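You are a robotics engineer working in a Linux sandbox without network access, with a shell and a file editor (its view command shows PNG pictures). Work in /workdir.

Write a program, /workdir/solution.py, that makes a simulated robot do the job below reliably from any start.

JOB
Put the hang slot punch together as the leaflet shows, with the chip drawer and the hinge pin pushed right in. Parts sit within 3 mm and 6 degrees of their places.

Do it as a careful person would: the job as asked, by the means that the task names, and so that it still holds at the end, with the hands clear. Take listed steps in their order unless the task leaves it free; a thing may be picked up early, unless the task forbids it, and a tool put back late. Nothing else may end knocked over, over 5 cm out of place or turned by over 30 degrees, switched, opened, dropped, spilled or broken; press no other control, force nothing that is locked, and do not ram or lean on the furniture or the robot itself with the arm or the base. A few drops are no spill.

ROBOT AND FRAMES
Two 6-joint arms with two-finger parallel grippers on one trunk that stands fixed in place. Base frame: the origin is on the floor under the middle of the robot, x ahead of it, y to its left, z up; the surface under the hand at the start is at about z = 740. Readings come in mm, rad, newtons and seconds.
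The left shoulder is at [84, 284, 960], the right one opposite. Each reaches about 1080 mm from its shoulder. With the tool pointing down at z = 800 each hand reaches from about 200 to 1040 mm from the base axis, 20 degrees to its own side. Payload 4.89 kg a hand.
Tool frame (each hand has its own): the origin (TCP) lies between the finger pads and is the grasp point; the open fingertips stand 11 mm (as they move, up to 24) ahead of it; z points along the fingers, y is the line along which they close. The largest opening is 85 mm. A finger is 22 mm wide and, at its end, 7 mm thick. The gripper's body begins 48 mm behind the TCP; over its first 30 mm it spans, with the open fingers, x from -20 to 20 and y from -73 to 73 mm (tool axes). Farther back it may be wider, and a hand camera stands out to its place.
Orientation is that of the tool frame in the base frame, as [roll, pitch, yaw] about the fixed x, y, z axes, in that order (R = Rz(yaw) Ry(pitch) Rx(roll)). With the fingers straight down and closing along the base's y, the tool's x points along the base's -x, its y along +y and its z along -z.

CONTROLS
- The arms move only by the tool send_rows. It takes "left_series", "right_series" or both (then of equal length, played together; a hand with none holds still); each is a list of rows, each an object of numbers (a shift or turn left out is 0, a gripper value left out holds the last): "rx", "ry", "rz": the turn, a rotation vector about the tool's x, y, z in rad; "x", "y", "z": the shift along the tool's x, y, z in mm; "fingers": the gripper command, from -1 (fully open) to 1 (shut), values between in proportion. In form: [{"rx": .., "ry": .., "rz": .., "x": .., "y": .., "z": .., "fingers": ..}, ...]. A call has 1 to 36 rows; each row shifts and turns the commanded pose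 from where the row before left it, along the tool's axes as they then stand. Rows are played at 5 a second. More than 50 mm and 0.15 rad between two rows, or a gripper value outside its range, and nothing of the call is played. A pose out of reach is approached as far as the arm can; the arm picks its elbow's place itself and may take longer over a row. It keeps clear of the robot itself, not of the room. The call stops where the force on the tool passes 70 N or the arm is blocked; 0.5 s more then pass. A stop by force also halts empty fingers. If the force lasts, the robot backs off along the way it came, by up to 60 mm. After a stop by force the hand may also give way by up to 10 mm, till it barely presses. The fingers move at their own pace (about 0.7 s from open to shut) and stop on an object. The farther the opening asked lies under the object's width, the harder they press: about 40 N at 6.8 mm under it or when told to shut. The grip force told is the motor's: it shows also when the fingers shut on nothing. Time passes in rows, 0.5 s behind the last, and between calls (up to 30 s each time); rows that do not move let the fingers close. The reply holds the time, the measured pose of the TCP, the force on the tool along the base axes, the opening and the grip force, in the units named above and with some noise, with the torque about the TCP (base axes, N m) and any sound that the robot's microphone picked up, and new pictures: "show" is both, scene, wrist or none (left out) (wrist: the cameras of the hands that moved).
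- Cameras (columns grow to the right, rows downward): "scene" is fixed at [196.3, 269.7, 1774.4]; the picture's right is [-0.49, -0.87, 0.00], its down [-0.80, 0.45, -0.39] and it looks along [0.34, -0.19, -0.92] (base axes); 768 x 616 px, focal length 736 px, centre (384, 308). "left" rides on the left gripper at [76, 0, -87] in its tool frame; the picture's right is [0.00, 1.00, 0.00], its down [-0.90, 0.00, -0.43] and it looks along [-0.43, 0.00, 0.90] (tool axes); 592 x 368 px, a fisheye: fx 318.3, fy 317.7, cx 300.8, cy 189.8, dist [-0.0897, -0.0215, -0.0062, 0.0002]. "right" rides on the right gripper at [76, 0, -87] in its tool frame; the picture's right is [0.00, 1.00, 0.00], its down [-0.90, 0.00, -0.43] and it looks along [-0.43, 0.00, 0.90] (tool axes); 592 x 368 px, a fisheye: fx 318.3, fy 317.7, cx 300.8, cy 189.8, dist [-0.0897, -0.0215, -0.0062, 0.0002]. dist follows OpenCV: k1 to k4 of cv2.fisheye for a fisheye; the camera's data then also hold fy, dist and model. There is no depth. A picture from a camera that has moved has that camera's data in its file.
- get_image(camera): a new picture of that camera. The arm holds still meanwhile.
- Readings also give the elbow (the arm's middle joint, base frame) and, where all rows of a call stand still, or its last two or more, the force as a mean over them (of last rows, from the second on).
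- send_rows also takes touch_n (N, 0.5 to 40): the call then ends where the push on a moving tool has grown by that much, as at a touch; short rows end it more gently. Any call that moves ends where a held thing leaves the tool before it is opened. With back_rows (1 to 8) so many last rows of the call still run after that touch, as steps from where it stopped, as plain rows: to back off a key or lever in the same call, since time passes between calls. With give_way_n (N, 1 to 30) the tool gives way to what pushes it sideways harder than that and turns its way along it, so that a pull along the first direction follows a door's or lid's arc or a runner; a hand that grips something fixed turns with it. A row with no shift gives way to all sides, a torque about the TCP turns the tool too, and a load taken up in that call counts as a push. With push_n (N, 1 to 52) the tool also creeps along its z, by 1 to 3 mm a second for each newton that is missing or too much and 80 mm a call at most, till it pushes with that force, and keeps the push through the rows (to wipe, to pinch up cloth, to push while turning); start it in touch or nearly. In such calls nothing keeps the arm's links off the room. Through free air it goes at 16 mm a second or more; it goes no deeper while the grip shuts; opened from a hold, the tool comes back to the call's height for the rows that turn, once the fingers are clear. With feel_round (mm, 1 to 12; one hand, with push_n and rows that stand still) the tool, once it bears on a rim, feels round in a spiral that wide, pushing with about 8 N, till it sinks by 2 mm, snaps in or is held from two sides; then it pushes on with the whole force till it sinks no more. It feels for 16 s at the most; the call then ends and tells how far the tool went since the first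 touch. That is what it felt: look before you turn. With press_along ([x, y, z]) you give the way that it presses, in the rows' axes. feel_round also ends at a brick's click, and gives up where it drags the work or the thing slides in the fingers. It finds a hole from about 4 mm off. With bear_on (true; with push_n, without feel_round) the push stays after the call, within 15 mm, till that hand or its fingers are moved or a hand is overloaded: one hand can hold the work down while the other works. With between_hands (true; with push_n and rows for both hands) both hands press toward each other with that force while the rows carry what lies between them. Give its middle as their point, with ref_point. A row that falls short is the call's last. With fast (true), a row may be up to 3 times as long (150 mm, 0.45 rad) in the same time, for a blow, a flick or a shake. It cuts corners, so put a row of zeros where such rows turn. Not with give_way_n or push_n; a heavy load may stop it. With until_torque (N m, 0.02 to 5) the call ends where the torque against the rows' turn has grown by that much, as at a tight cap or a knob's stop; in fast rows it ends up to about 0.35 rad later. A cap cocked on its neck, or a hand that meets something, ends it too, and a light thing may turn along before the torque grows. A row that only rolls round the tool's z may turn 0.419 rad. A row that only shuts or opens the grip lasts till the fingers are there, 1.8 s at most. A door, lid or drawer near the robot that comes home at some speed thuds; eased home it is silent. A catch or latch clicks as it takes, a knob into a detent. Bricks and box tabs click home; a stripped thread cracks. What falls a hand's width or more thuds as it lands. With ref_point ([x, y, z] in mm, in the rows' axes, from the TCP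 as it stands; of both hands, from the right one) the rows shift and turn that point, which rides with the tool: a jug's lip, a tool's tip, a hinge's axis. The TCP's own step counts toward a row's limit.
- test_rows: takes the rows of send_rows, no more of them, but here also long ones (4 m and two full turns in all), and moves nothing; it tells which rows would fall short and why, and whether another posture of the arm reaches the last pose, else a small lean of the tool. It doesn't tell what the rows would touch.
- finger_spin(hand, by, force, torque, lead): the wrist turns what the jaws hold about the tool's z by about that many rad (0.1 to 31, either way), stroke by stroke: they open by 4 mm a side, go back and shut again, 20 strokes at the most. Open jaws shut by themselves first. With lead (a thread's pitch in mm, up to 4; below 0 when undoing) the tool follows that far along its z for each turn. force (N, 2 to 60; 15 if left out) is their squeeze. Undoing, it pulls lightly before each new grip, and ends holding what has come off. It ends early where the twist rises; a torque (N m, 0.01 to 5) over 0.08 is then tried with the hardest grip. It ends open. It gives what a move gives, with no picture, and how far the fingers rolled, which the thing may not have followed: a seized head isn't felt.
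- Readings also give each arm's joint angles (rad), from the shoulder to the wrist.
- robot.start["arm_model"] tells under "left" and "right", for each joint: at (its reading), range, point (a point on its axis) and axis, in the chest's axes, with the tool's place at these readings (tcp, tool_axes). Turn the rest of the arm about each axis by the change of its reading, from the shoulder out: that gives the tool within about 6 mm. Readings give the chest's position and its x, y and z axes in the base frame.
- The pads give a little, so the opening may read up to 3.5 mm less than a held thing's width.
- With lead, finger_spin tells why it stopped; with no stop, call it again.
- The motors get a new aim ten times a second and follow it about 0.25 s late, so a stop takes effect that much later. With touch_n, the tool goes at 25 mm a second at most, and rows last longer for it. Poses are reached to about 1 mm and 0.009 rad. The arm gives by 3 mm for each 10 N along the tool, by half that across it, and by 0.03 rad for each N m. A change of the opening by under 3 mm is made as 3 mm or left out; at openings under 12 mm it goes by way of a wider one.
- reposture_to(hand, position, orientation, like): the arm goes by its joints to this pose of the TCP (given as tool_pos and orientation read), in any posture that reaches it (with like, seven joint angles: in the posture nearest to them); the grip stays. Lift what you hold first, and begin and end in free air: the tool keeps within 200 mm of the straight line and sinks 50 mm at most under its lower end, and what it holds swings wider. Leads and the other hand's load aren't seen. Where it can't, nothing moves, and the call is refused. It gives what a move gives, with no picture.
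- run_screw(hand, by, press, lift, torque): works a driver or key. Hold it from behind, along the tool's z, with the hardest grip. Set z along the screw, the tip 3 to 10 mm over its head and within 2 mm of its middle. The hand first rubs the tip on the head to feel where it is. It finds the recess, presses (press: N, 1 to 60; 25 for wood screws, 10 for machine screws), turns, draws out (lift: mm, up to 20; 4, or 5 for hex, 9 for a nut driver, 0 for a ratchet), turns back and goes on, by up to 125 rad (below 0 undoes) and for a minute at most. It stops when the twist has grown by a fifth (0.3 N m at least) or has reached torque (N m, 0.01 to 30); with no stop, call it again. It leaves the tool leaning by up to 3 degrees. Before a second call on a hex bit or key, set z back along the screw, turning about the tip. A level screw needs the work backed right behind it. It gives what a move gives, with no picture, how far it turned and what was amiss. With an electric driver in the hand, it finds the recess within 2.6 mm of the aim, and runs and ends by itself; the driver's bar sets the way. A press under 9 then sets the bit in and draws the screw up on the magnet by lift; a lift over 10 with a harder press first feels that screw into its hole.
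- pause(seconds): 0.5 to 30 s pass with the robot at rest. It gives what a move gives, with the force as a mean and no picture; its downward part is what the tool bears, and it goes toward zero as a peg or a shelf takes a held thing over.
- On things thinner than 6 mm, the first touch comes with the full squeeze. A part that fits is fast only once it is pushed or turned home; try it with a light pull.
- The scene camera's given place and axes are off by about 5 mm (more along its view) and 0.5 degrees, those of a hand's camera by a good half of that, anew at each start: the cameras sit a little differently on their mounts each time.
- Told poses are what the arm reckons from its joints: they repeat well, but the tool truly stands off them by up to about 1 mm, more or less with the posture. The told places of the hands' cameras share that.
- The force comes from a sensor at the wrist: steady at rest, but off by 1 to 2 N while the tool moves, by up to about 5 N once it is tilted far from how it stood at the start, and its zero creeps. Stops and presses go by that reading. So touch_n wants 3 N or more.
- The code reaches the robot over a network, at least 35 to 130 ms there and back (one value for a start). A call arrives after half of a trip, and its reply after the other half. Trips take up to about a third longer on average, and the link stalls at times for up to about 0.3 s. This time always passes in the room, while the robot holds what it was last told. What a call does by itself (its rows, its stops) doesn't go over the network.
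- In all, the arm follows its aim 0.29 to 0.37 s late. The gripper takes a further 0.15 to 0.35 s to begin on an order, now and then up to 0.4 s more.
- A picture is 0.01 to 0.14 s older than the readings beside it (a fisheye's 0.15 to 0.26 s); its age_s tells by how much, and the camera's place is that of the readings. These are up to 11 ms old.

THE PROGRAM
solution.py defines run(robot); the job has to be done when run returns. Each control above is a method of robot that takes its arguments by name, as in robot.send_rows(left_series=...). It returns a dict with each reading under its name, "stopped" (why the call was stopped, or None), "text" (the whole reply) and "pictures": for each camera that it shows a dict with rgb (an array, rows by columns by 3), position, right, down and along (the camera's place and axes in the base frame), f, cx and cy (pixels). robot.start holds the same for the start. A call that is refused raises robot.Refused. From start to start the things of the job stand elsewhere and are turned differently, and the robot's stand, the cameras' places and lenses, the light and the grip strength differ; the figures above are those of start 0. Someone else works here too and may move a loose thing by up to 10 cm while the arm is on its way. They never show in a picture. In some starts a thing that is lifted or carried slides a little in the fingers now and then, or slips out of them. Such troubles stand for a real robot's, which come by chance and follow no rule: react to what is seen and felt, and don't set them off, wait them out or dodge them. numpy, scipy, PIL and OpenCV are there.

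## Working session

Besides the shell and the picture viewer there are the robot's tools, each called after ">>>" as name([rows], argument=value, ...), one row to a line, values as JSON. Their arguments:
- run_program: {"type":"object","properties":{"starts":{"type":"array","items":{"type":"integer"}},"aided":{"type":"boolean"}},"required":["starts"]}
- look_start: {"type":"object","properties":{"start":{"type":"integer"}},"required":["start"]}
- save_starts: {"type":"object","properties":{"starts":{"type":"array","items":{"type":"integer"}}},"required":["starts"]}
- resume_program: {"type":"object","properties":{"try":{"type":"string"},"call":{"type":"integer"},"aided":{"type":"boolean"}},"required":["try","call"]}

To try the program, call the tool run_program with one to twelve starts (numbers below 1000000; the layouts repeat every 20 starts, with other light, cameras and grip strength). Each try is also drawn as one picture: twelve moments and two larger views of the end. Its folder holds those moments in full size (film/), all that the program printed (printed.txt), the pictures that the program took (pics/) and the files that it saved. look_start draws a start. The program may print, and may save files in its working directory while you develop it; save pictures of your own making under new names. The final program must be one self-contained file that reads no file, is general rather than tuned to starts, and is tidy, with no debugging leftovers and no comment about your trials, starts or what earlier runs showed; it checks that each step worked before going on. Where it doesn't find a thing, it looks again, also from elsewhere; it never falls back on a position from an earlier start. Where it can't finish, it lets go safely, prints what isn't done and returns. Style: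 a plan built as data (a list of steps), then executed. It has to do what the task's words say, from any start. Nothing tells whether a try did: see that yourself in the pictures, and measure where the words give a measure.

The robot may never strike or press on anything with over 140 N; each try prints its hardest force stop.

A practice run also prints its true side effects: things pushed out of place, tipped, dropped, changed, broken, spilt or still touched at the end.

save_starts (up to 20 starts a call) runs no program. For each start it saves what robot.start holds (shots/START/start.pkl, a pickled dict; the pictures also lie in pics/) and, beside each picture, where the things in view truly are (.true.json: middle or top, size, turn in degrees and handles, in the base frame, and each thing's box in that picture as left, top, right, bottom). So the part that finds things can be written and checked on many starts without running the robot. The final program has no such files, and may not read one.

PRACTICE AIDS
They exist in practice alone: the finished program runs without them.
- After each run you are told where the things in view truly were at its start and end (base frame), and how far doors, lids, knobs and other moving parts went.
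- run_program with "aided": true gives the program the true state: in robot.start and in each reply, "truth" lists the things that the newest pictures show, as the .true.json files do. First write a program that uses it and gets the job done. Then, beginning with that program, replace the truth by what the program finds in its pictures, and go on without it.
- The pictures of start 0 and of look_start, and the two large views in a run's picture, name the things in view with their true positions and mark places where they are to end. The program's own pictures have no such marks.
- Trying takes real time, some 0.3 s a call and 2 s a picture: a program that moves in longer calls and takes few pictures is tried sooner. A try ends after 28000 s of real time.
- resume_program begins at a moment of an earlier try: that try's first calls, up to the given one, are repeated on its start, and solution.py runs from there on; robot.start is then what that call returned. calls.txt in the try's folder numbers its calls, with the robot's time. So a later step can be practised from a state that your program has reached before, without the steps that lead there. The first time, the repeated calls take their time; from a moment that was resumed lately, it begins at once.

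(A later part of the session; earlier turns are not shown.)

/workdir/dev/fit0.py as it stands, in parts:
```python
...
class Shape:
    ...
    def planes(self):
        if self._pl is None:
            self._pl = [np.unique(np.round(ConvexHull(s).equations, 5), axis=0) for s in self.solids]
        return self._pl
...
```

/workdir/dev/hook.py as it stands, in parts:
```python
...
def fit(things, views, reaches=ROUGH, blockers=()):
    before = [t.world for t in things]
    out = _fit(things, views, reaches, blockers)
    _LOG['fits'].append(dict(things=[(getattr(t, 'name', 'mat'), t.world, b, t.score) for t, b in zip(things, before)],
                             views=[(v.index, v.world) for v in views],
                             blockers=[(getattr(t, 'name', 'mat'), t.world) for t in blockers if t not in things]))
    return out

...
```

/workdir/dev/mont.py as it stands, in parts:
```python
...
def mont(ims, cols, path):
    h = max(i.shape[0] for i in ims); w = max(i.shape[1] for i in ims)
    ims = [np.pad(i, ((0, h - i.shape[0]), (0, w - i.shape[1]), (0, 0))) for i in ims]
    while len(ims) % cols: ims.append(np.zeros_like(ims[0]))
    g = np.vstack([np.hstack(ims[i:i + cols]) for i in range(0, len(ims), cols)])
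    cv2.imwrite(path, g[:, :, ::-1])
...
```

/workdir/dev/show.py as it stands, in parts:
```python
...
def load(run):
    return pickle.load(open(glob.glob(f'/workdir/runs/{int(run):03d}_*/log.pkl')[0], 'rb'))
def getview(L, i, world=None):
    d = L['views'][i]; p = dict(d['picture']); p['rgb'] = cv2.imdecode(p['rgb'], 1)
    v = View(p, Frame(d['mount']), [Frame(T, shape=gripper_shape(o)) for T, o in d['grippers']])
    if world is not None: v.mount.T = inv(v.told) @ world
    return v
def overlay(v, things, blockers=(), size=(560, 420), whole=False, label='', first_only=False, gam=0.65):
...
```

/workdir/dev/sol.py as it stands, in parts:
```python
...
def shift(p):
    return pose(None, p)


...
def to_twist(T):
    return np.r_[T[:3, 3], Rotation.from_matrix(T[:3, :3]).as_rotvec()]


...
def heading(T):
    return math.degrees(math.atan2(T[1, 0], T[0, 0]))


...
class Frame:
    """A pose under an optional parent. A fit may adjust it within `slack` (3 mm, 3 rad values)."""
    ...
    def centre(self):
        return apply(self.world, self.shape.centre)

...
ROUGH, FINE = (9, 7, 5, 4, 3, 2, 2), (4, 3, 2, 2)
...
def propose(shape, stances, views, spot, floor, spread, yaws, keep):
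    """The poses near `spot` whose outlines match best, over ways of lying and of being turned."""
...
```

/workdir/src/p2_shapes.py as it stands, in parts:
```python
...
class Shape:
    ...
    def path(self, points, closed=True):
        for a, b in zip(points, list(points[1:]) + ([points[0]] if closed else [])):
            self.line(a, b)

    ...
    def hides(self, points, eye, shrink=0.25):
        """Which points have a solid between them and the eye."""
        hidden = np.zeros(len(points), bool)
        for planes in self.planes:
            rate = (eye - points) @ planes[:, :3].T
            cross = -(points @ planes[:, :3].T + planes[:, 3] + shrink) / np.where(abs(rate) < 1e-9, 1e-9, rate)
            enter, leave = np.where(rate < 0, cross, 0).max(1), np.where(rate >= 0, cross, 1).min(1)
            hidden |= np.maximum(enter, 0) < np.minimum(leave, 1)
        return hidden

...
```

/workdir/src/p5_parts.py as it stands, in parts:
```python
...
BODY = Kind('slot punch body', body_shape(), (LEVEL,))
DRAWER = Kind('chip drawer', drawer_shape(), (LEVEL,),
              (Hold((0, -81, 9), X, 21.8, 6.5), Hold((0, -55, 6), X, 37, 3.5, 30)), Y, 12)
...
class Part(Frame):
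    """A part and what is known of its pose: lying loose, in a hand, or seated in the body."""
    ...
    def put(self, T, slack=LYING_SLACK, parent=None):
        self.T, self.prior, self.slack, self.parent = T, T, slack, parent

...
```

```bash
cd /workdir && cat src/p5_parts.py src/p7_job.py
```

```text
# ------------------------------------------------------------------------------------- parts

@dataclass(frozen=True, eq=False)
class Hold:
    """Where the fingers take a part: they close along `across` and reach `depth` past `point`."""
    point: tuple
    across: np.ndarray
    width: float
    depth: float
    cost: float = 0.0


@dataclass(frozen=True, eq=False)
class Kind:
    name: str
    shape: Shape
    stances: tuple              # the ways it may lie, the usual one first
    holds: tuple = ()
    camera_side: np.ndarray = None   # the side of the body from which the hand camera sees it go in best
    lean: float = 0.0           # how far the hand should lean back from the body as it goes in
    axis: np.ndarray = None     # it is round about this axis


LEVEL = np.eye(4)
BODY = Kind('slot punch body', body_shape(), (LEVEL,))
DRAWER = Kind('chip drawer', drawer_shape(), (LEVEL,),
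              (Hold((0, -81, 9), X, 21.8, 6.5), Hold((0, -55, 6), X, 37, 3.5, 30)), Y, 12)
DIE = Kind('die plate', plate_shape(-40, 3.8), (LEVEL,),
           (Hold((-13, 0, 2), Y, 57, 3.5), Hold((-24, 0, 2), Y, 57, 3.5, 15), Hold((-2, 0, 2), Y, 57, 3.5, 15)), -X)
GUIDE = Kind('guide block', plate_shape(-32.1, 9.9, step=2), (LEVEL,),
             (Hold((-9, 0, 5), Y, 57, 3.5), Hold((-19, 0, 5), Y, 57, 3.5, 15), Hold((1, 0, 5), Y, 57, 3.5, 15)), -X)
SPRING = Kind('return spring', spring_shape(), (LEVEL, turn(Y, 90)), (Hold((0, 0, 9), Y, 11.6, 4.5),), -X, axis=Z)
HEAD = Kind('punch head', head_shape(), (turn(Y, 33), LEVEL),
            (Hold((-7, 0, 4), Y, 57, 6), Hold((-16, 0, 4), Y, 57, 6, 12), Hold((3, 0, 4), Y, 57, 6, 12)), -X)
LEVER = Kind('slot punch lever', lever_shape(), (turn(Y, -8),),
             (Hold((-40, 0, 8), Y, 55.4, 6.5), Hold((-28, 0, 8), Y, 55.4, 6.5, 10), Hold((-55, 0, 8), Y, 55.4, 6.5, 10),
              Hold((-70, 0, 8), Y, 55.4, 6.5, 30)), -X)
PIN = Kind('hinge pin', pin_shape(), (turn(X, -3),),
           (Hold((0, -8, 0), X, 13.3, 5), Hold((0, -13, 0), X, 13.3, 5, 12)), Y, 10, axis=Y)

LYING_SLACK = (20, 20, 20, 0.3, 0.3, 0.3)
BODY_SLACK = (10, 10, 0.7, 0.003, 0.003, 0.2)
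GRIP_SLACK = (4, 0.7, 4, 0.01, 0.15, 0.01)
SEAT_SLACK = (5, 5, 5, 0.1, 0.1, 0.1)


class Part(Frame):
    """A part and what is known of its pose: lying loose, in a hand, or seated in the body."""

    def __init__(self, kind):
        super().__init__(None, shape=kind.shape)
        self.kind, self.name, self.score = kind, kind.name, 0.0

    def put(self, T, slack=LYING_SLACK, parent=None):
        self.T, self.prior, self.slack, self.parent = T, T, slack, parent

    def spun(self, T, like):
        """Pose T of this part, turned about its own axis (if it is round) to be nearest to `like`."""
        axis = self.kind.axis
        if axis is None:
            return T
        return placed(swing(like[:3, :3] @ axis, T[:3, :3] @ axis) @ like, (0, 0, 0), T[:3, 3])


@dataclass(frozen=True, eq=False)
class Grasp:
    pick: np.ndarray            # the tool's pose in the world
    in_hand: np.ndarray         # the part's pose in the tool frame
    hold: Hold
    opening: float


# --------------------------------------------------------------------------------- the bench

TRAVEL_HEIGHT = 84.0    # above the mat: clear of the finished punch
GOOD_FIT = 0.4
NUDGES = ((0, 0), (0, 0), (0.8, 0), (-0.8, 0), (0, 0.8), (0, -0.8), (1.6, 0), (-1.6, 0), (0, 1.6), (0, -1.6))


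class Bench:
    """The robot, what it knows of the things on the table, and its skills."""

    def __init__(self, robot):
        self.robot, self.readings = robot, dict(robot.start)
        self.left, self.right = self.arms = [Arm(robot, self.readings, name) for name in ('left', 'right')]
        self.body, self.parts = Part(BODY), []
        self.mat = Frame(None, shape=mat_shape())
        self.room = Frame(np.eye(4), parent=self.mat, shape=room_shape())
        self.floor = 740 + MAT_THICKNESS

    def known(self, but=None):
        return [t for t in (self.body, self.mat, *self.parts) if t.T is not None and t is not but]

    def other(self, arm):
        return self.right if arm is self.left else self.left

    # ---- moving about

    def clearance(self, tool, opening, things):
        skin = apply(tool, gripper_shape(round(opening)).skin)
        return min(t.shape.distance(apply(inv(t.world), skin)) for t in things)

    def travel(self, arm, target, load=None, opening=None):
        """Up, across above everything on the mat, and down to the target."""
        points = gripper_shape(0 if load is None else round(arm.opening)).skin
        if load is not None:
            points = np.vstack([points, apply(load.parent.T @ load.T, load.shape.corners)])
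        hang = max(-(points @ T[2, :3]).min() for T in [arm.aim, *glide(arm.aim, target, 100)])
        height = self.floor + TRAVEL_HEIGHT + hang
        start, end = (shift(max(0, height - T[2, 3]) * Z) @ T for T in (arm.aim, target))
        if start[2, 3] > end[2, 3] + 100:
            end = shift((start[2, 3] - end[2, 3]) * Z) @ end
        arm.go(start, end, target, pace=45 if load is None else 28, opening=opening)

    def park(self, arm):
        spot = (430, self.mat.T[1, 3] + arm.side * 370, self.floor + 300)
        if norm(arm.aim[:3, 3] - spot) > 5:
            self.travel(arm, shift(spot) @ DOWN)

    # ---- looking

    def picture(self, arm, steady=False):
        view = View(self.robot.get_image(camera=arm.name)['pictures'][arm.name], arm.mount,
                    [a.gripper for a in self.arms])
        if steady:
            view.shake.slack = None
        return view

    def look(self, arm, target, yaw, lean=0, distance=200):
        """A picture with the target in its middle, from as near the asked pose as is free."""
        for more, share in itertools.product((0, 40, 90), (1, 0.5, 0)):
            R = turn(Z, yaw * share) @ DOWN @ turn(Y, lean * share)
            tool = placed(R, apply(CAMERA_IN_TOOL, (distance + more) * Z), target)
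            if self.clearance(tool, WIDEST, [self.room, self.body]) > 12 and arm.reaches(tool):
                self.travel(arm, tool, opening=WIDEST)
                return self.picture(arm)
        raise Trouble(f'the {arm.name} camera cannot get a view')

    def identify(self, part, views, spot, spread=25):
        """Looks for the part near the spot in these views; True if it is there."""
        yaws = range(0, 360, 10) if part.kind is not SPRING else range(0, 180, 20)
        best = (0.0, None)
        for T in propose(part.shape, part.kind.stances, views, spot, self.floor, spread, yaws, 5):
            part.put(T)
            for view in views:
                view.shake.T = np.eye(4)
            score = fit([part], views, blockers=[self.body] if part is not self.body else [])
            best = max(best, (score, part.T), key=lambda b: b[0])
        part.score = best[0]
        part.put(best[1] if best[0] > GOOD_FIT else None)
        return part.T is not None

    def level_body(self, T):
        self.body.put(placed(turn(Z, heading(T)), (0, 0, 0), (*T[:2, 3], self.floor)), BODY_SLACK)

    def calibrate(self, arm):
        """Finds how the hand camera sits on its mount, from four views of the body."""
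        body, views = self.body, []
        for yaw, lean in ((0, 0), (0, 28), (-85 * arm.side, -18), (60 * arm.side, 5)):
            views.append(self.look(arm, body.centre, yaw, lean, 190))
        arm.mount.slack = (2.5, 2.5, 3.5, 0.005, 0.005, 0.005)
        body.put(body.T, (10, 10, 1.0, 0.003, 0.003, 0.2))
        fit([body], views[:1], (14, 12, 9, 6, 4))
        fit([body], views, (12, 10, 8) + ROUGH)
        arm.mount.slack = None
        print('mount', arm.name, to_twist(arm.mount.T).round(4), 'body', to_twist(body.T).round(3), body.score)
        self.level_body(body.T)

    def survey(self):
        truth = self.robot.start['truth']
        where = {t['name']: np.array(t['centre']) for t in truth}
        self.mat.T = shift((*where['grey work mat'][:2], self.floor))
        self.level_body(shift(where[BODY.name]))
        for arm in self.arms:
            self.park(self.other(arm))
            self.calibrate(arm)
        self.truth = truth

    def locate(self, part, arm):
        same = [t for t in self.truth if t['name'] == part.name]
        spot = np.array(same[[p for p in self.parts if p.kind is part.kind].index(part)]['centre'])
        views = [self.look(arm, spot, yaw) for yaw in (-40, 40)]
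        if not self.identify(part, views, spot):
            raise Trouble(f'the {part.name} is not to be seen')
        print('found', part.name, part.centre.round(1), to_twist(part.T)[3:].round(3), round(part.score, 2))

    # ---- taking a part

    def grasps(self, part, seat):
        """Ways to take the part and bring it to its seat: cost, pick pose, part in hand, hold, place pose."""
        kind, goal = part.kind, self.body.T @ seat
        lying = part.spun(part.T, LEVEL if kind.axis is Z else turn(Z, heading(part.T @ turn(Z, 90)) - 90))
        spins = range(0, 360, 15) if kind.axis is Z else (0,)
        for hold, spin, flip, lean, less in itertools.product(kind.holds, spins, (1, -1), range(-60, 61, 6),
                                                             (0, 1.2, 2.4, 3.6)):
            z = turn(hold.across, lean)[:3, :3] @ -Z
            y = flip * hold.across
            tool = pose(np.array([np.cross(y, z), y, z]).T, hold.point + z * (hold.depth - less - fingertip(hold.width)))
            pick, place = lying @ turn(Z, spin) @ tool, goal @ tool
            back = -(self.body.T @ turn(X, kind.lean))[:3, 2]
            cost = hold.cost + 6 * less + angle(pick[:3, 2], -Z) ** 2 / 90 + angle(place[:3, 2], back) ** 2 / 45
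            cost += 40 * (place[:3, 0] @ self.body.T[:3, :3] @ kind.camera_side < 0)
            cost += abs(lean_and_yaw(pick)[1]) / 30
            if angle(pick[:3, 2], -Z) < 60:
                yield cost, pick, inv(tool), hold, place

    def choose_grasp(self, part, seat, arm):
        best, near = (math.inf, None), self.known(but=part)
        for cost, pick, in_hand, hold, place in sorted(self.grasps(part, seat), key=lambda g: g[0]):
            if cost >= best[0]:
                break
            if self.clearance(pick, hold.width, [self.room]) < 1.2:
                continue
            for gap in (7, 4):
                opening = hold.width + 2 * gap
                room = min(self.clearance(pick @ shift(-back * Z), width, near)
                           for back, width in ((0, hold.width), (0, opening), (20, opening)))
                total = cost + (7 - gap) * 4 + 8 * max(0, 6 - room)
                if room > 0.5 and total < best[0] and arm.reaches(pick) and arm.reaches(place):
                    best = (total, Grasp(pick, in_hand, hold, opening))
        if best[1] is None:
            raise Trouble(f'the fingers cannot get at the {part.name}')
        return best[1]

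    def fetch(self, part, seat, arm):
        """Finds the part, takes it and lifts it."""
        self.park(self.other(arm))
        self.locate(part, arm)
        grasp = self.choose_grasp(part, seat, arm)
        self.travel(arm, grasp.pick @ shift(-42 * Z), opening=grasp.opening)
        before = part.T
        part.put(before, (3, 3, 0.5, 0.01, 0.01, 0.05))
        if fit([part], [self.picture(arm, steady=True)], blockers=self.known()) < GOOD_FIT:
            raise Trouble(f'the {part.name} has moved')
        pick = part.spun(part.T, before) @ inv(before) @ grasp.pick
        print('pick', pick[:3, 3].round(1), np.round(lean_and_yaw(pick)[0], 2), round(lean_and_yaw(pick)[1]), grasp.hold.point,
              'moved', (pick - grasp.pick)[:3, 3].round(1), round(part.score, 2))
        if not arm.move(pick, pace=5, touch_n=8):
            arm.go(pick @ shift(-42 * Z))
            raise Trouble(f'the fingers met something by the {part.name}')
        arm.grip(0)
        print('grip', arm.opening, arm.readings[arm.name + '_grip_force'], arm.force)
        if abs(arm.opening - grasp.hold.width + 1) > 3.5:
            arm.grip(grasp.opening)
            arm.go(pick @ shift(-42 * Z))
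            raise Trouble(f'the fingers missed the {part.name}')
        contact = shift(apply(grasp.in_hand, grasp.hold.point))
        part.put(inv(contact) @ grasp.in_hand, None, Frame(contact, GRIP_SLACK, Frame(arm.tool)))
        return grasp

    # ---- fitting a part

    def measure(self, part, arm, more_views=()):
        """Measures the held part and the body in one picture; gives the part's pose in the tool frame."""
        part.parent.parent.T = arm.tool
        self.level_body(self.body.T)
        views = [self.picture(arm, steady=True), *more_views]
        fit([part, self.body], views, blockers=self.known())
        print('  measure', part.name, round(part.score, 2), 'slip', to_twist(inv(part.parent.prior) @ part.parent.T).round(3),
              'body', round(self.body.score, 2), to_twist(self.body.T).round(3))
        return part.parent.T @ part.T

    def aim_at(self, part, arm, goal, in_hand):
        """The tool pose that brings the held part to `goal` (body frame)."""
        return part.spun(self.body.T @ goal, arm.aim @ in_hand) @ inv(in_hand)

    def thread(self, part, arm, seat, way, start, end, lead, force, more_views=()):
        """Lines the held part up `start` before its seat and brings it along `way` to `end` before it."""
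        across = [a for a in (X, Y, Z) if abs(a @ way) < 0.5]
        for nudge in NUDGES:
            goal = shift(nudge[0] * across[0] + nudge[1] * across[1]) @ seat
            for _ in range(3):
                in_hand = self.measure(part, arm, more_views)
                more_views = ()
                ready = self.aim_at(part, arm, shift(-start * way) @ goal, in_hand)
                off = norm(to_twist(inv(arm.tool @ in_hand) @ ready @ in_hand) * (1, 1, 1, 60, 60, 60))
                direction = self.body.T[:3, :3] @ way
                arm.settle(ready, apply(in_hand, lead), direction)
                if off < 6:
                    break
            print('  ready', to_twist(inv(ready @ in_hand) @ arm.tool @ in_hand).round(3))
            ready = arm.aim
            arm.move(shift((start - end) * direction) @ ready, pace=2, touch_n=force)
            left = start - (arm.tool[:3, 3] - ready[:3, 3]) @ direction
            print('  went', nudge, 'left', round(left, 1), 'force', arm.force, bool(arm.readings['stopped']))
            if left < end + 2.5:
                return
            arm.go(ready, pace=5)
        raise Trouble(f'the {part.name} does not go in')

    def release(self, part, arm, seat):
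        arm.grip(arm.opening + 10)
        arm.go(arm.aim @ shift(-45 * Z), pace=15)
        part.put(seat, SEAT_SLACK, self.body)

    def inspect(self, part, arm, seat, yaw=0):
        views = [self.look(arm, apply(self.body.T @ seat, part.shape.centre), yaw, -10, 210)]
        self.level_body(self.body.T)
        part.put(seat, SEAT_SLACK, self.body)
        fit([part, self.body], views, blockers=self.known())
        print('  inspect', part.name, round(part.score, 2), to_twist(inv(seat) @ part.T).round(3), round(self.body.score, 2))

    def lower_in(self, step, part):
        arm = self.left if part.kind is not LEVER else self.right
        grasp = self.fetch(part, step.seat, arm)
        self.travel(arm, self.body.T @ shift((step.start + 6) * Z) @ step.seat @ inv(grasp.in_hand), part)
        self.thread(part, arm, step.seat, -Z, step.start, step.end, step.lead, 8)
        self.release(part, arm, step.seat)
        self.inspect(part, arm, step.seat)

    def back_body(self, seat, height):
        """Sets the left fingertips against the body's far side, in line with the push."""
        R = self.body.T @ turn(X, -22) @ turn(Z, -90) @ DOWN
        at = apply(self.body.T, (seat[0, 3], BODY_SIDE + 1.2, height))
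        tool = placed(R, (-FINGER_HALF_WIDTH, 0, fingertip(12)), at)
        self.travel(self.left, shift(self.body.T[:3, 1] * 12) @ tool, opening=12)
        self.left.move(tool, pace=3, touch_n=4)

    def slide_in(self, step, part):
        arm, seat = self.right, step.seat
        grasp = self.fetch(part, seat, arm)
        self.travel(arm, self.body.T @ shift(-(step.start + 14) * Y) @ seat @ inv(grasp.in_hand), part)
        views = []
        if part.kind is PIN:
            views = [self.look(self.left, apply(self.body.T, (20, 0, 50)), -20, -10, 240)]
        height = 60 if part.kind is PIN else 8
        self.back_body(seat, height)
        self.thread(part, arm, seat, Y, step.start, max(step.end, grasp.hold.point[1] + 83 if part.kind is DRAWER else 0),
                    step.lead, 10, views)
        self.release(part, arm, seat)
        butt = part.shape.corners[:, 1].min()
        R = self.body.T @ turn(X, 15) @ turn(Z, 90) @ DOWN
        home = placed(R, (-FINGER_HALF_WIDTH, 0, fingertip(0)), apply(self.body.T, (seat[0, 3], seat[1, 3] + butt, height)))
        way = self.body.T[:3, 1]
        self.travel(arm, shift(-(step.end + 22) * way) @ home, opening=0)
        for force in (6, 8, 8, 8):
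            arm.move(shift(14 * way) @ home, pace=1.5, touch_n=force)
            print('  push', (arm.tool[:3, 3] - home[:3, 3]) @ way, arm.force, self.left.force, arm.readings['text'][-300:])
        arm.go(shift(-20 * way) @ home, pace=5)
        self.left.go(shift(15 * way) @ self.left.aim, pace=5)
        self.park(self.left)
        self.inspect(part, arm, seat, 60)


# ---------------------------------------------------------------------------------- the plan

@dataclass(frozen=True, eq=False)
class Step:
    """One picture of the leaflet. The part is lined up `start` before its seat and let go `end` before it."""
    kind: Kind
    skill: object
    seat: np.ndarray
    start: float
    end: float
    lead: tuple = (0, 0, 0)     # the point of the part that goes in first


PLAN = [
    Step(DRAWER, Bench.slide_in, shift((-20.1, 30, 2.0)), 71, 6),
    Step(DIE, Bench.lower_in, shift((POST_X, 0, 20)), 40, 1.5),
    Step(GUIDE, Bench.lower_in, shift((POST_X, 0, 24)), 36, 0),
    Step(SPRING, Bench.lower_in, shift((POST_X, -POST_Y, 34)), 27, 0.5),
    Step(SPRING, Bench.lower_in, shift((POST_X, POST_Y, 34)), 27, 0.5),
    Step(HEAD, Bench.lower_in, shift((POST_X, 0, 50)), 11, 0),
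    Step(LEVER, Bench.lower_in, shift((45, 0, 60)), 23, 0),
    Step(PIN, Bench.slide_in, shift((45, -BODY_SIDE, 60)), 80, 7, (0, 76, 0)),
]


def run(robot):
    bench = Bench(robot)
    bench.parts = [Part(step.kind) for step in PLAN]
    bench.survey()
    for step, part in zip(PLAN, bench.parts):
        print('==', part.name, bench.readings['t'])
        step.skill(bench, step, part)
    for arm in bench.arms:
        bench.park(arm)
```

```bash
cd /workdir && cat dev/build.py dev/hook.py dev/show.py dev/mont.py dev/crop.py; ls runs runs/005_start13; cat runs/005_start13/printed.txt | head -50
```

```text
import sys, glob
src = ''.join(open(f).read() for f in sorted(glob.glob('/workdir/src/p*.py')))
open('/workdir/dev/sol.py', 'w').write(src)
extra = ''.join(open(a).read() for a in sys.argv[1:] if a.endswith('.py'))
open('/workdir/solution.py', 'w').write(src if '--final' in sys.argv else src + '\n\n' + extra + open('/workdir/dev/hook.py').read())
compile(open('/workdir/solution.py').read(), 'solution.py', 'exec')


# ---- development logging (left out of the final build)
import pickle as _pickle, traceback as _traceback, time as _time
np.set_printoptions(suppress=True, linewidth=200)
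_LOG = dict(views=[], fits=[], calls=[])
_fit, _run, _view_init = fit, run, View.__init__
_NCALL = [0]

def _init(self, picture, mount, grippers=()):
    _view_init(self, picture, mount, grippers)
    self.index = len(_LOG['views'])
    _LOG['views'].append(dict(picture={k: (v if k != 'rgb' else cv2.imencode('.png', v)[1]) for k, v in picture.items()},
                              mount=mount.T, grippers=[(g.T, g.opening) for g in grippers], truth=_LOG.get('truth'), call=_NCALL[0]))
View.__init__ = _init
_gr = Arm.gripper.fget
def _gripper(self):
    g = _gr(self); g.opening = round(self.opening); return g
Arm.gripper = property(_gripper)

def fit(things, views, reaches=ROUGH, blockers=()):
    before = [t.world for t in things]
    out = _fit(things, views, reaches, blockers)
    _LOG['fits'].append(dict(things=[(getattr(t, 'name', 'mat'), t.world, b, t.score) for t, b in zip(things, before)],
                             views=[(v.index, v.world) for v in views],
                             blockers=[(getattr(t, 'name', 'mat'), t.world) for t in blockers if t not in things]))
    return out

class _Proxy:
    def __init__(self, robot):
        self._r = robot; self.start = robot.start; self.Refused = robot.Refused
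    def __getattr__(self, name):
        f = getattr(self._r, name)
        def call(**kw):
            _NCALL[0] += 1
            r = f(**kw)
            if r.get('truth'): _LOG['truth'] = r['truth']
            _LOG['calls'].append((name, {k: v for k, v in kw.items()}, {k: v for k, v in r.items() if k != 'pictures'}))
            for line in r['text'].split('\n'):
                if any(w in line for w in ('sound', 'heard', 'click', 'thud', 'left the')):
                    print('   !!', _NCALL[0], line[:200])
            return r
        return call

def run(robot):
    t0 = _time.process_time()
    try:
        _run(_Proxy(robot))
    except Exception:
        print(_traceback.format_exc()[-1500:])
    finally:
        print('cpu', round(_time.process_time() - t0), 'pictures', len(_LOG['views']))
        _pickle.dump(_LOG, open('log.pkl', 'wb'))
"""show.py RUN 'fit indices or name' [cols] : overlays of logged fits"""
import sys, pickle, glob; sys.path.insert(0, '/workdir/dev')
from sol import *
from mont import mont, lab
np.set_printoptions(suppress=True, linewidth=200)
KINDS = {k.name: k for k in (BODY, DRAWER, DIE, GUIDE, SPRING, HEAD, LEVER, PIN)}
SH = {n: k.shape for n, k in KINDS.items()}; SH['mat'] = mat_shape()
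def load(run):
    return pickle.load(open(glob.glob(f'/workdir/runs/{int(run):03d}_*/log.pkl')[0], 'rb'))
def getview(L, i, world=None):
    d = L['views'][i]; p = dict(d['picture']); p['rgb'] = cv2.imdecode(p['rgb'], 1)
    v = View(p, Frame(d['mount']), [Frame(T, shape=gripper_shape(o)) for T, o in d['grippers']])
    if world is not None: v.mount.T = inv(v.told) @ world
    return v
def overlay(v, things, blockers=(), size=(560, 420), whole=False, label='', first_only=False, gam=0.65):
    P = []
    for t in things:
        pts, tan = v.visible(t.shape, t.world, [o for o in (*things, *blockers, *v.grippers) if o is not t])
        if len(pts):
            n, off, w = v.edges(pts, tan, 2); P.append(np.c_[v.project(pts), off, w])
    box = (P[0] if first_only else np.vstack(P))[:, :2] if P else None
    if whole or not P: lo, hi = np.zeros(2, int), v.size
    else: lo, hi = np.maximum(box.min(0) - 20, 0).astype(int), np.minimum(box.max(0) + 20, v.size).astype(int)
    im = v.rgb[lo[1]:hi[1], lo[0]:hi[0]]; sc = min(size[0] / im.shape[1], size[1] / im.shape[0])
    im = (255 * (cv2.resize(im, None, fx=sc, fy=sc, interpolation=cv2.INTER_CUBIC) / 255.) ** gam).astype(np.uint8)
    for x, y, off, w in (np.vstack(P) if P else []):
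        c = (0, 0, 255) if w == 0 else ((0, 255, 0) if abs(off) < 0.7 else (255, 0, 0))
        cv2.circle(im, tuple(int(round(a * 8)) for a in (np.array([x, y]) - lo + 0.5) * sc - 0.5), 6, c, -1, cv2.LINE_AA, 3)
    return lab(im, label)
def fit_images(L, k, **kw):
    f = L['fits'][k]
    things = [Frame(T, shape=SH[n]) for n, T, _, _ in f['things']]; bl = [Frame(T, shape=SH[n]) for n, T in f['blockers']]
    return [overlay(getview(L, i, W), things, bl, label=f"f{k} v{i} " + ' '.join(f"{t[0].split()[-1]} {t[3]:.2f}" for t in f['things']), **kw) for i, W in f['views']]
if __name__ == '__main__':
    L = load(sys.argv[1])
    if len(sys.argv) == 2:
        last = None
        for k, f in enumerate(L['fits']):
            key = ([i for i, _ in f['views']], [t[0].split()[-1] for t in f['things']])
            if key != last: print(f"\nf{k}", *key, 'call', L['views'][key[0][0]]['call'], end=' ')
            print('/'.join(f'{t[3]:.2f}' for t in f['things']), end=' '); last = key
        print()
    else:
        ims = []
        for a in sys.argv[2].split(','):
            ims += [overlay(getview(L, int(a[1:])), [], label=a, size=(592, 420))] if a[0] == 'v' else fit_images(L, int(a), whole='w' in sys.argv[4:], first_only='f' in sys.argv[4:])
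        mont(ims, int(sys.argv[3]) if len(sys.argv) > 3 else 3, '/workdir/tmp/m.png')
import sys, pickle, numpy as np, cv2
def mont(ims, cols, path):
    h = max(i.shape[0] for i in ims); w = max(i.shape[1] for i in ims)
    ims = [np.pad(i, ((0, h - i.shape[0]), (0, w - i.shape[1]), (0, 0))) for i in ims]
    while len(ims) % cols: ims.append(np.zeros_like(ims[0]))
    g = np.vstack([np.hstack(ims[i:i + cols]) for i in range(0, len(ims), cols)])
    cv2.imwrite(path, g[:, :, ::-1])
def lab(im, s):
    im = np.ascontiguousarray(im).copy(); cv2.putText(im, s, (5, 16), 0, 0.55, (255, 255, 0), 1, cv2.LINE_AA); return im
if __name__ == '__main__':
    sh = pickle.load(open(sys.argv[1], 'rb'))
    idx = eval(sys.argv[2]); cols = int(sys.argv[3]); sc = float(sys.argv[4]) if len(sys.argv) > 4 else 1
    mont([lab(cv2.resize(sh[i]['rgb'], None, fx=sc, fy=sc, interpolation=cv2.INTER_CUBIC), f"{i} {sh[i]['tag']}") for i in idx], cols, 'tmp/m.png')
import sys, pickle, numpy as np, cv2
sys.path.insert(0,'dev')
from mont import mont, lab
sh = pickle.load(open(sys.argv[1], 'rb'))
idx = eval(sys.argv[2]); cols = int(sys.argv[3]); sc = float(sys.argv[4]); x0,y0,x1,y1 = eval(sys.argv[5])
gam = float(sys.argv[6]) if len(sys.argv)>6 else 0.7
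mont([lab((255*(cv2.resize(sh[i]['rgb'][y0:y1,x0:x1], None, fx=sc, fy=sc, interpolation=cv2.INTER_CUBIC)/255.)**gam).astype(np.uint8), f"{i} {sh[i]['tag']}") for i in idx], cols, sys.argv[7] if len(sys.argv)>7 else 'tmp/m.png')
runs:
002_start0
003_start13
004_start13
005_start13

runs/005_start13:
calls.txt
film
film.png
log.pkl
pics
printed.txt
solution.py
mount left [0. 0. 0. 0. 0. 0.] body [574. -16. 746.   0.   0.   0.] 0.0
mount right [0. 0. 0. 0. 0. 0.] body [574. -16. 746.   0.   0.   0.] 0.0
== chip drawer 39.1
Traceback (most recent call last):
  File "solution.py", line 1097, in run
    _run(_Proxy(robot))
    ~~~~^^^^^^^^^^^^^^^
  File "solution.py", line 1045, in run
    step.skill(bench, step, part)
    ~~~~~~~~~~^^^^^^^^^^^^^^^^^^^
  File "solution.py", line 990, in slide_in
    grasp = self.fetch(part, seat, arm)
  File "solution.py", line 897, in fetch
    self.locate(part, arm)
    ~~~~~~~~~~~^^^^^^^^^^^
  File "solution.py", line 853, in locate
    raise Trouble(f'the {part.name} is not to be seen')
<run_path>.Trouble: the chip drawer is not to be seen

cpu 2 pictures 10
```

```bash
cd /workdir && python3 - <<'E'
import re
p='src/p2_shapes.py'; s=open(p).read()
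s=s.replace("""        for planes in self.planes:
            rate = (eye - points) @ planes[:, :3].T
""","""        for planes in self.planes:
            if (planes @ np.r_[eye, 1]).max() < 0:
                continue
            rate = (eye - points) @ planes[:, :3].T
""")
open(p,'w').write(s)
E
python3 dev/build.py && cat > tmp/t1.py <<'E'
import sys; sys.path.insert(0,'/workdir/dev')
from show import *
L=load(5)
views=[getview(L,i) for i in range(4)]
m=Frame(np.eye(4))
for v in views: v.mount=m
body=Part(BODY); body.put(shift((574,-16,746)),(10,10,1,.003,.003,.2))
m.slack=(2.5, 2.5, 3.5, 0.005, 0.005, 0.005)
print(fit([body], views[:1], (14, 12, 9, 6, 4)), body.seen)
print(fit([body], views, (12, 10, 8) + ROUGH), to_twist(m.T), to_twist(body.T))
ims=[overlay(v,[body]) for v in views]
mont(ims,2,'/workdir/tmp/m.png')
print([t for t in L['truth']] if L.get('truth') else None)
E
python3 tmp/t1.py
```

```text
0.6653672230255411 539
0.7908283643630414 [-1.48469815 -2.50894194  0.08385864  0.00022905  0.00234581 -0.00040245] [574.50723649 -16.05412406 746.0568853   -0.00018681  -0.00118809   0.00179658]
[{'name': 'chip drawer', 'centre': [584.0, -304.0, 754.0], 'size': [83.0, 37.0, 17.0], 'yaw': -6.0, 'tilt': 0, 'foot_top_z': [746.0, 763.0]}, {'name': 'die plate', 'centre': [444.0, 154.0, 756.0], 'size': [57.0, 54.0, 4.0], 'yaw': -90.0, 'tilt': 0, 'foot_top_z': [754.0, 758.0]}, {'name': 'guide block', 'centre': [558.0, 154.0, 757.0], 'size': [57.0, 46.0, 10.0], 'yaw': -90.0, 'tilt': 0, 'foot_top_z': [752.0, 762.0]}, {'name': 'return spring', 'centre': [650.0, 261.0, 754.0], 'size': [12.0, 12.0, 16.0], 'yaw': -63.0, 'tilt': 0, 'foot_top_z': [746.0, 762.0]}, {'name': 'return spring', 'centre': [447.0, 213.0, 754.0], 'size': [12.0, 12.0, 16.0], 'yaw': -101.0, 'tilt': 0, 'foot_top_z':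 [746.0, 762.0]}, {'name': 'punch head', 'centre': [544.0, 342.0, 754.0], 'size': [57.0, 48.0, 36.0], 'yaw': -123.0, 'tilt': 33, 'foot_top_z': [727.0, 782.0]}, {'name': 'slot punch lever', 'centre': [412.0, -64.0, 753.0], 'size': [56.0, 108.0, 25.0], 'yaw': 83.0, 'tilt': 8, 'foot_top_z': [733.0, 773.0]}, {'name': 'hinge pin', 'centre': [426.0, -421.0, 749.0], 'size': [91.0, 14.0, 14.0], 'yaw': 169.0, 'tilt': 134, 'foot_top_z': [733.0, 765.0]}, {'name': 'slot punch body', 'centre': [574.0, -16.0, 781.0], 'size': [76.0, 118.0, 70.0], 'yaw': -90.0, 'tilt': 0, 'foot_top_z': [746.0, 816.0]}, {'name': 'grey work mat', 'centre': [532.0, -16.0, 755.0], 'size': [800.0, 340.0, 31.0], 'yaw': -90.0, 'tilt': 0, 'foot_top_z': [740.0, 771.0]}, {'name': 'punch leaflet', 'centre': [823.0, -100.0, 873.0], 'size': [420.0, 193.0, 265.0], 'yaw': -90.0, 'tilt': 0, 'foot_top_z': [740.0, 1005.0]}]
```

View /workdir/tmp/m.png

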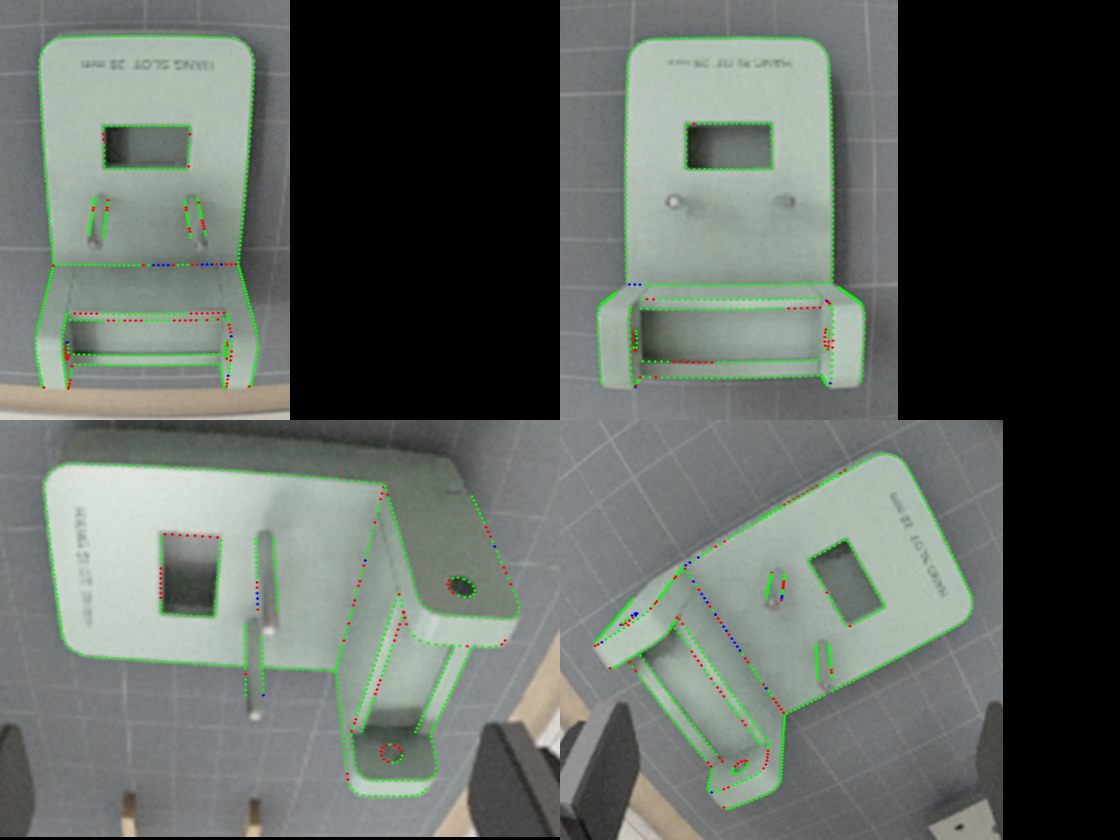

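```bash
cd /workdir && cat > tmp/t2.py <<'E'
import sys, time; sys.path.insert(0,'/workdir/dev')
from show import *
L=load(5)
views=[getview(L,i) for i in range(4,8)]
m=Frame(np.eye(4))
for v in views: v.mount=m
body=Part(BODY); body.put(shift((574,-16,746)),(10,10,1,.003,.003,.2))
m.slack=(2.5, 2.5, 3.5, 0.005, 0.005, 0.005)
print(fit([body], views[:1], (14, 12, 9, 6, 4)), body.seen)
print(fit([body], views, (12, 10, 8) + ROUGH), to_twist(m.T).round(4), to_twist(body.T).round(3))
m.slack=None
views=[getview(L,i) for i in (8,9)]
for v in views: v.mount=m
t=time.time()
P=propose(DRAWER.shape, DRAWER.stances, views, (584,-304), 746, 25, range(0,360,10), 5)
print(time.time()-t)
ims=[]
for T in P:
    p=Part(DRAWER); p.put(T)
    c0=p.centre
    s=fit([p],views); print(c0.round(1), round(heading(T)), '->', p.centre.round(1), round(heading(p.T),1), round(s,2))
    ims+= [overlay(v,[p],size=(400,300)) for v in views]
print(time.time()-t)
mont(ims,4,'/workdir/tmp/m.png')
E
python3 tmp/t2.py
```

```text
0.7060423161383409 539
0.7424826519249301 [-0.2142 -0.4605  0.6552 -0.0006  0.0034  0.0004] [574.062 -15.037 745.992   0.002  -0.001  -0.004]
0.2687361240386963
[ 584.  -302.8  753.9] 80 -> [ 584.1 -303.2  754. ] 83.9 0.82
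[ 567.8 -300.5  753.9] -100 -> [ 568.7 -301.6  754.1] -96.1 0.67
[ 582.8 -297.1  753.9] 100 -> [ 583.3 -297.3  754.5] 98.9 0.26
[ 566.7 -298.2  753.9] -80 -> [ 566.9 -298.5  754.1] -80.9 0.21
[ 586.3 -300.5  753.9] 60 -> [ 586.3 -300.4  754. ] 61.2 0.22
0.8121271133422852
```

View /workdir/tmp/m.png

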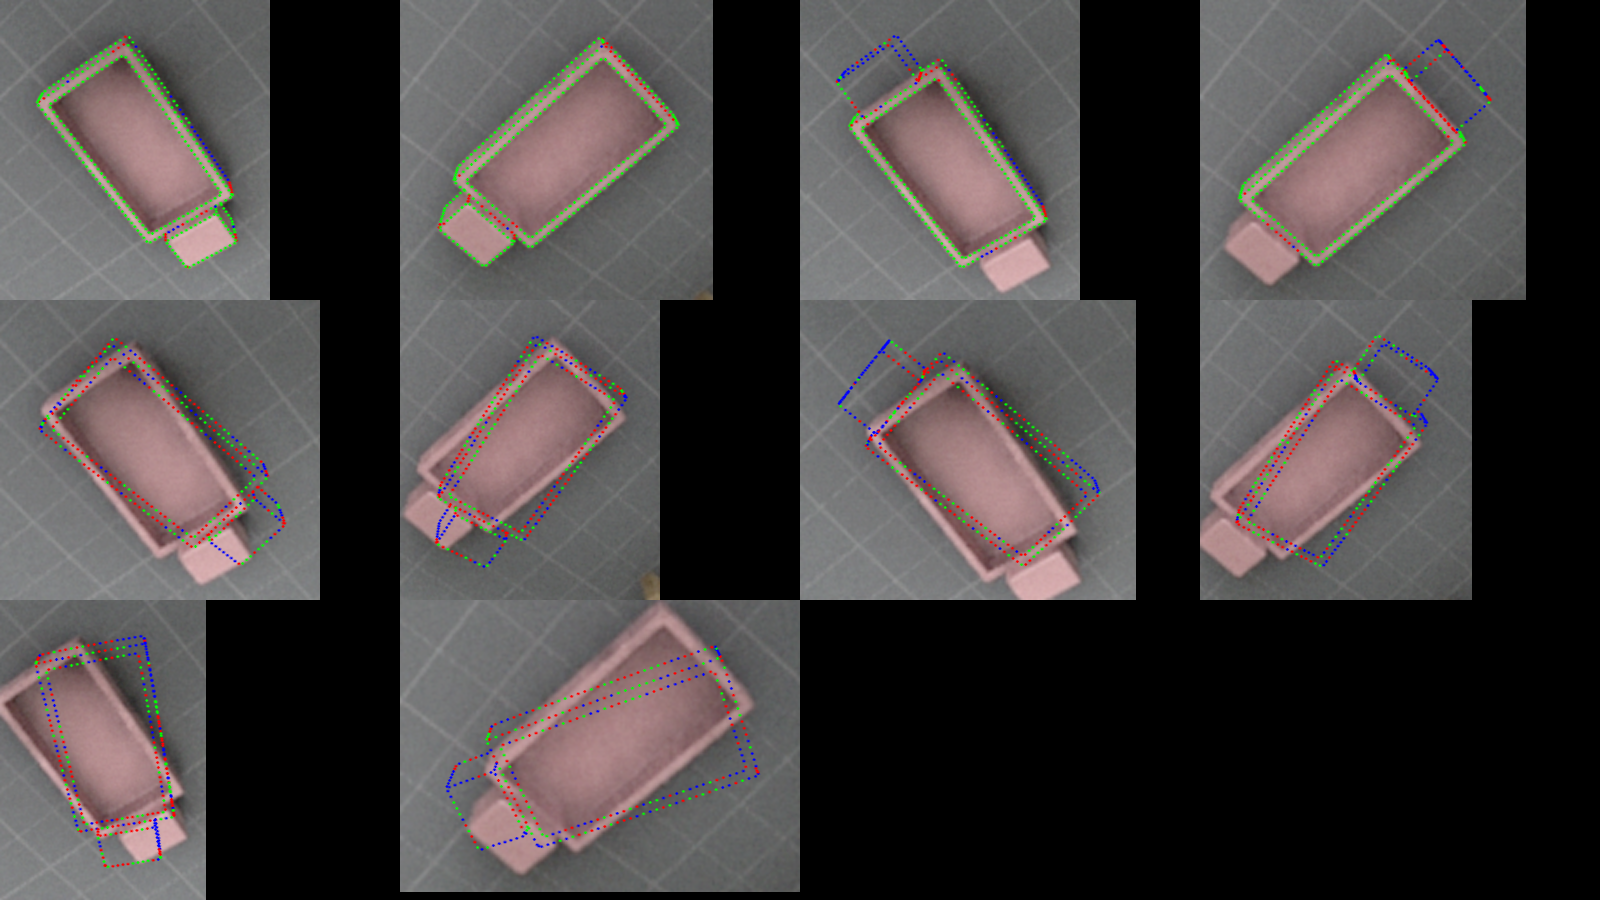

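>>> run_program(starts=[13], aided=true)

```text
start 13: the program ran to its end; ended at 303 s after 183 calls; force stops 0; side effects: slot die is still touched; picture: runs/006_start13/film.png
truly, at the start (base frame, mm): chip drawer middle [584.0, -304.0, 754.0], turned -6.0 degrees; die plate middle [444.0, 154.0, 756.0], turned -90.0 degrees; guide block middle [558.0, 154.0, 757.0], turned -90.0 degrees; return spring middle [650.0, 261.0, 754.0], turned -63.0 degrees; return spring middle [447.0, 213.0, 754.0], turned -101.0 degrees; punch head middle [544.0, 342.0, 754.0], turned -123.0 degrees; slot punch lever middle [412.0, -64.0, 753.0], turned 83.0 degrees; hinge pin middle [426.0, -421.0, 749.0], turned 169.0 degrees; punch leaflet middle [823.0, -100.0, 873.0], turned -90.0 degrees; slot punch body middle [574.0, -16.0, 781.0], turned -90.0 degrees; grey work mat middle [532.0, -16.0, 755.0], turned -90.0 degrees
truly, at the end (base frame, mm): chip drawer middle [553.0, -16.0, 756.0], turned -94.0 degrees; die plate middle [562.0, -18.0, 808.0], turned -86.0 degrees; guide block middle [558.0, 154.0, 757.0], turned -90.0 degrees; return spring middle [650.0, 261.0, 754.0], turned -63.0 degrees; return spring middle [447.0, 213.0, 754.0], turned -101.0 degrees; punch head middle [544.0, 342.0, 754.0], turned -123.0 degrees; slot punch lever middle [413.0, -64.0, 753.0], turned 83.0 degrees; hinge pin middle [426.0, -421.0, 749.0], turned 169.0 degrees; slot punch body middle [573.0, -5.0, 781.0], turned -94.0 degrees; grey work mat middle [532.0, -16.0, 755.0], turned -90.0 degrees; punch leaflet middle [823.0, -100.0, 873.0], turned -90.0 degrees
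ate 0.71 slip [ 0.756  0.19   0.295 -0.004 -0.008  0.   ] body 0.28 [572.919 -15.147 745.742   0.      0.      0.066]
  ready [ 0.449 -0.657 -0.187 -0.002 -0.001 -0.002]
  went (0.8, 0) left 36.9 force [-0.4 -0.2  1.4] True
  measure die plate 0.69 slip [ 1.2    0.25   0.795 -0.005 -0.008 -0.001] body 0.27 [572.774 -15.169 745.71   -0.      0.      0.065]
  ready [-0.091  0.529  0.25  -0.    -0.002 -0.002]
  went (-0.8, 0) left 36.7 force [-0.2  0.5  1.2] True
  measure die plate 0.72 slip [ 0.638  0.059  0.476 -0.006 -0.014 -0.   ] body 0.27 [573.107 -14.782 745.575   0.      0.      0.059]
  ready [-0.042  0.311 -0.619  0.005  0.    -0.005]
  went (0, 0.8) left 37.2 force [-0.3  0.3  1.1] True
  measure die plate 0.7 slip [ 0.932  0.262  0.514 -0.006 -0.012 -0.001] body 0.27 [573.028 -15.181 745.874   0.      0.      0.065]
  ready [-0.24   0.072 -0.439  0.003 -0.001 -0.001]
  went (0, -0.8) left 36.6 force [-0.1  0.6  1.6] True
  measure die plate 0.71 slip [ 0.87   0.078  0.544 -0.007 -0.015  0.001] body 0.26 [572.934 -15.048 745.858  -0.      0.      0.063]
  ready [ 0.297 -0.1   -0.114  0.003 -0.004 -0.002]
  went (1.6, 0) left 36.5 force [-0.3  0.8  1.5] True
  measure die plate 0.7 slip [ 0.953  0.1    0.29  -0.005 -0.017 -0.001] body 0.27 [572.835 -15.136 746.037   0.     -0.      0.065]
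  ready [ 0.095  0.172  0.399  0.003  0.002 -0.001]
  went (-1.6, 0) left 36.9 force [-0.8  0.8  1. ] True
  measure die plate 0.73 slip [ 0.86   0.343  0.483 -0.006 -0.019 -0.001] body 0.28 [572.727 -15.123 745.935   0.      0.      0.069]
  ready [ 0.69   0.35  -0.27   0.004 -0.    -0.006]
  went (0, 1.6) left 36.8 force [-1.   0.7  1.4] True
  measure die plate 0.72 slip [ 0.704  0.305  0.199 -0.004 -0.017 -0.   ] body 0.28 [572.96  -15.446 746.262  -0.     -0.      0.071]
  ready [ 0.074 -0.157 -0.337  0.003  0.002 -0.008]
  went (0, -1.6) left 36.6 force [-0.8  0.6  1.8] True
Traceback (most recent call last):
  File "solution.py", line 1099, in run
    _run(_Proxy(robot))
    ~~~~^^^^^^^^^^^^^^^
  File "solution.py", line 1047, in run
    step.skill(bench, step, part)
    ~~~~~~~~~~^^^^^^^^^^^^^^^^^^^
  File "solution.py", line 978, in lower_in
    self.thread(part, arm, step.seat, -Z, step.start, step.end, step.lead, 8)
    ~~~~~~~~~~~^^^^^^^^^^^^^^^^^^^^^^^^^^^^^^^^^^^^^^^^^^^^^^^^^^^^^^^^^^^^^^
  File "solution.py", line 960, in thread
    raise Trouble(f'the {part.name} does not go in')
<run_path>.Trouble: the die plate does not go in

cpu 9 pictures 34
```

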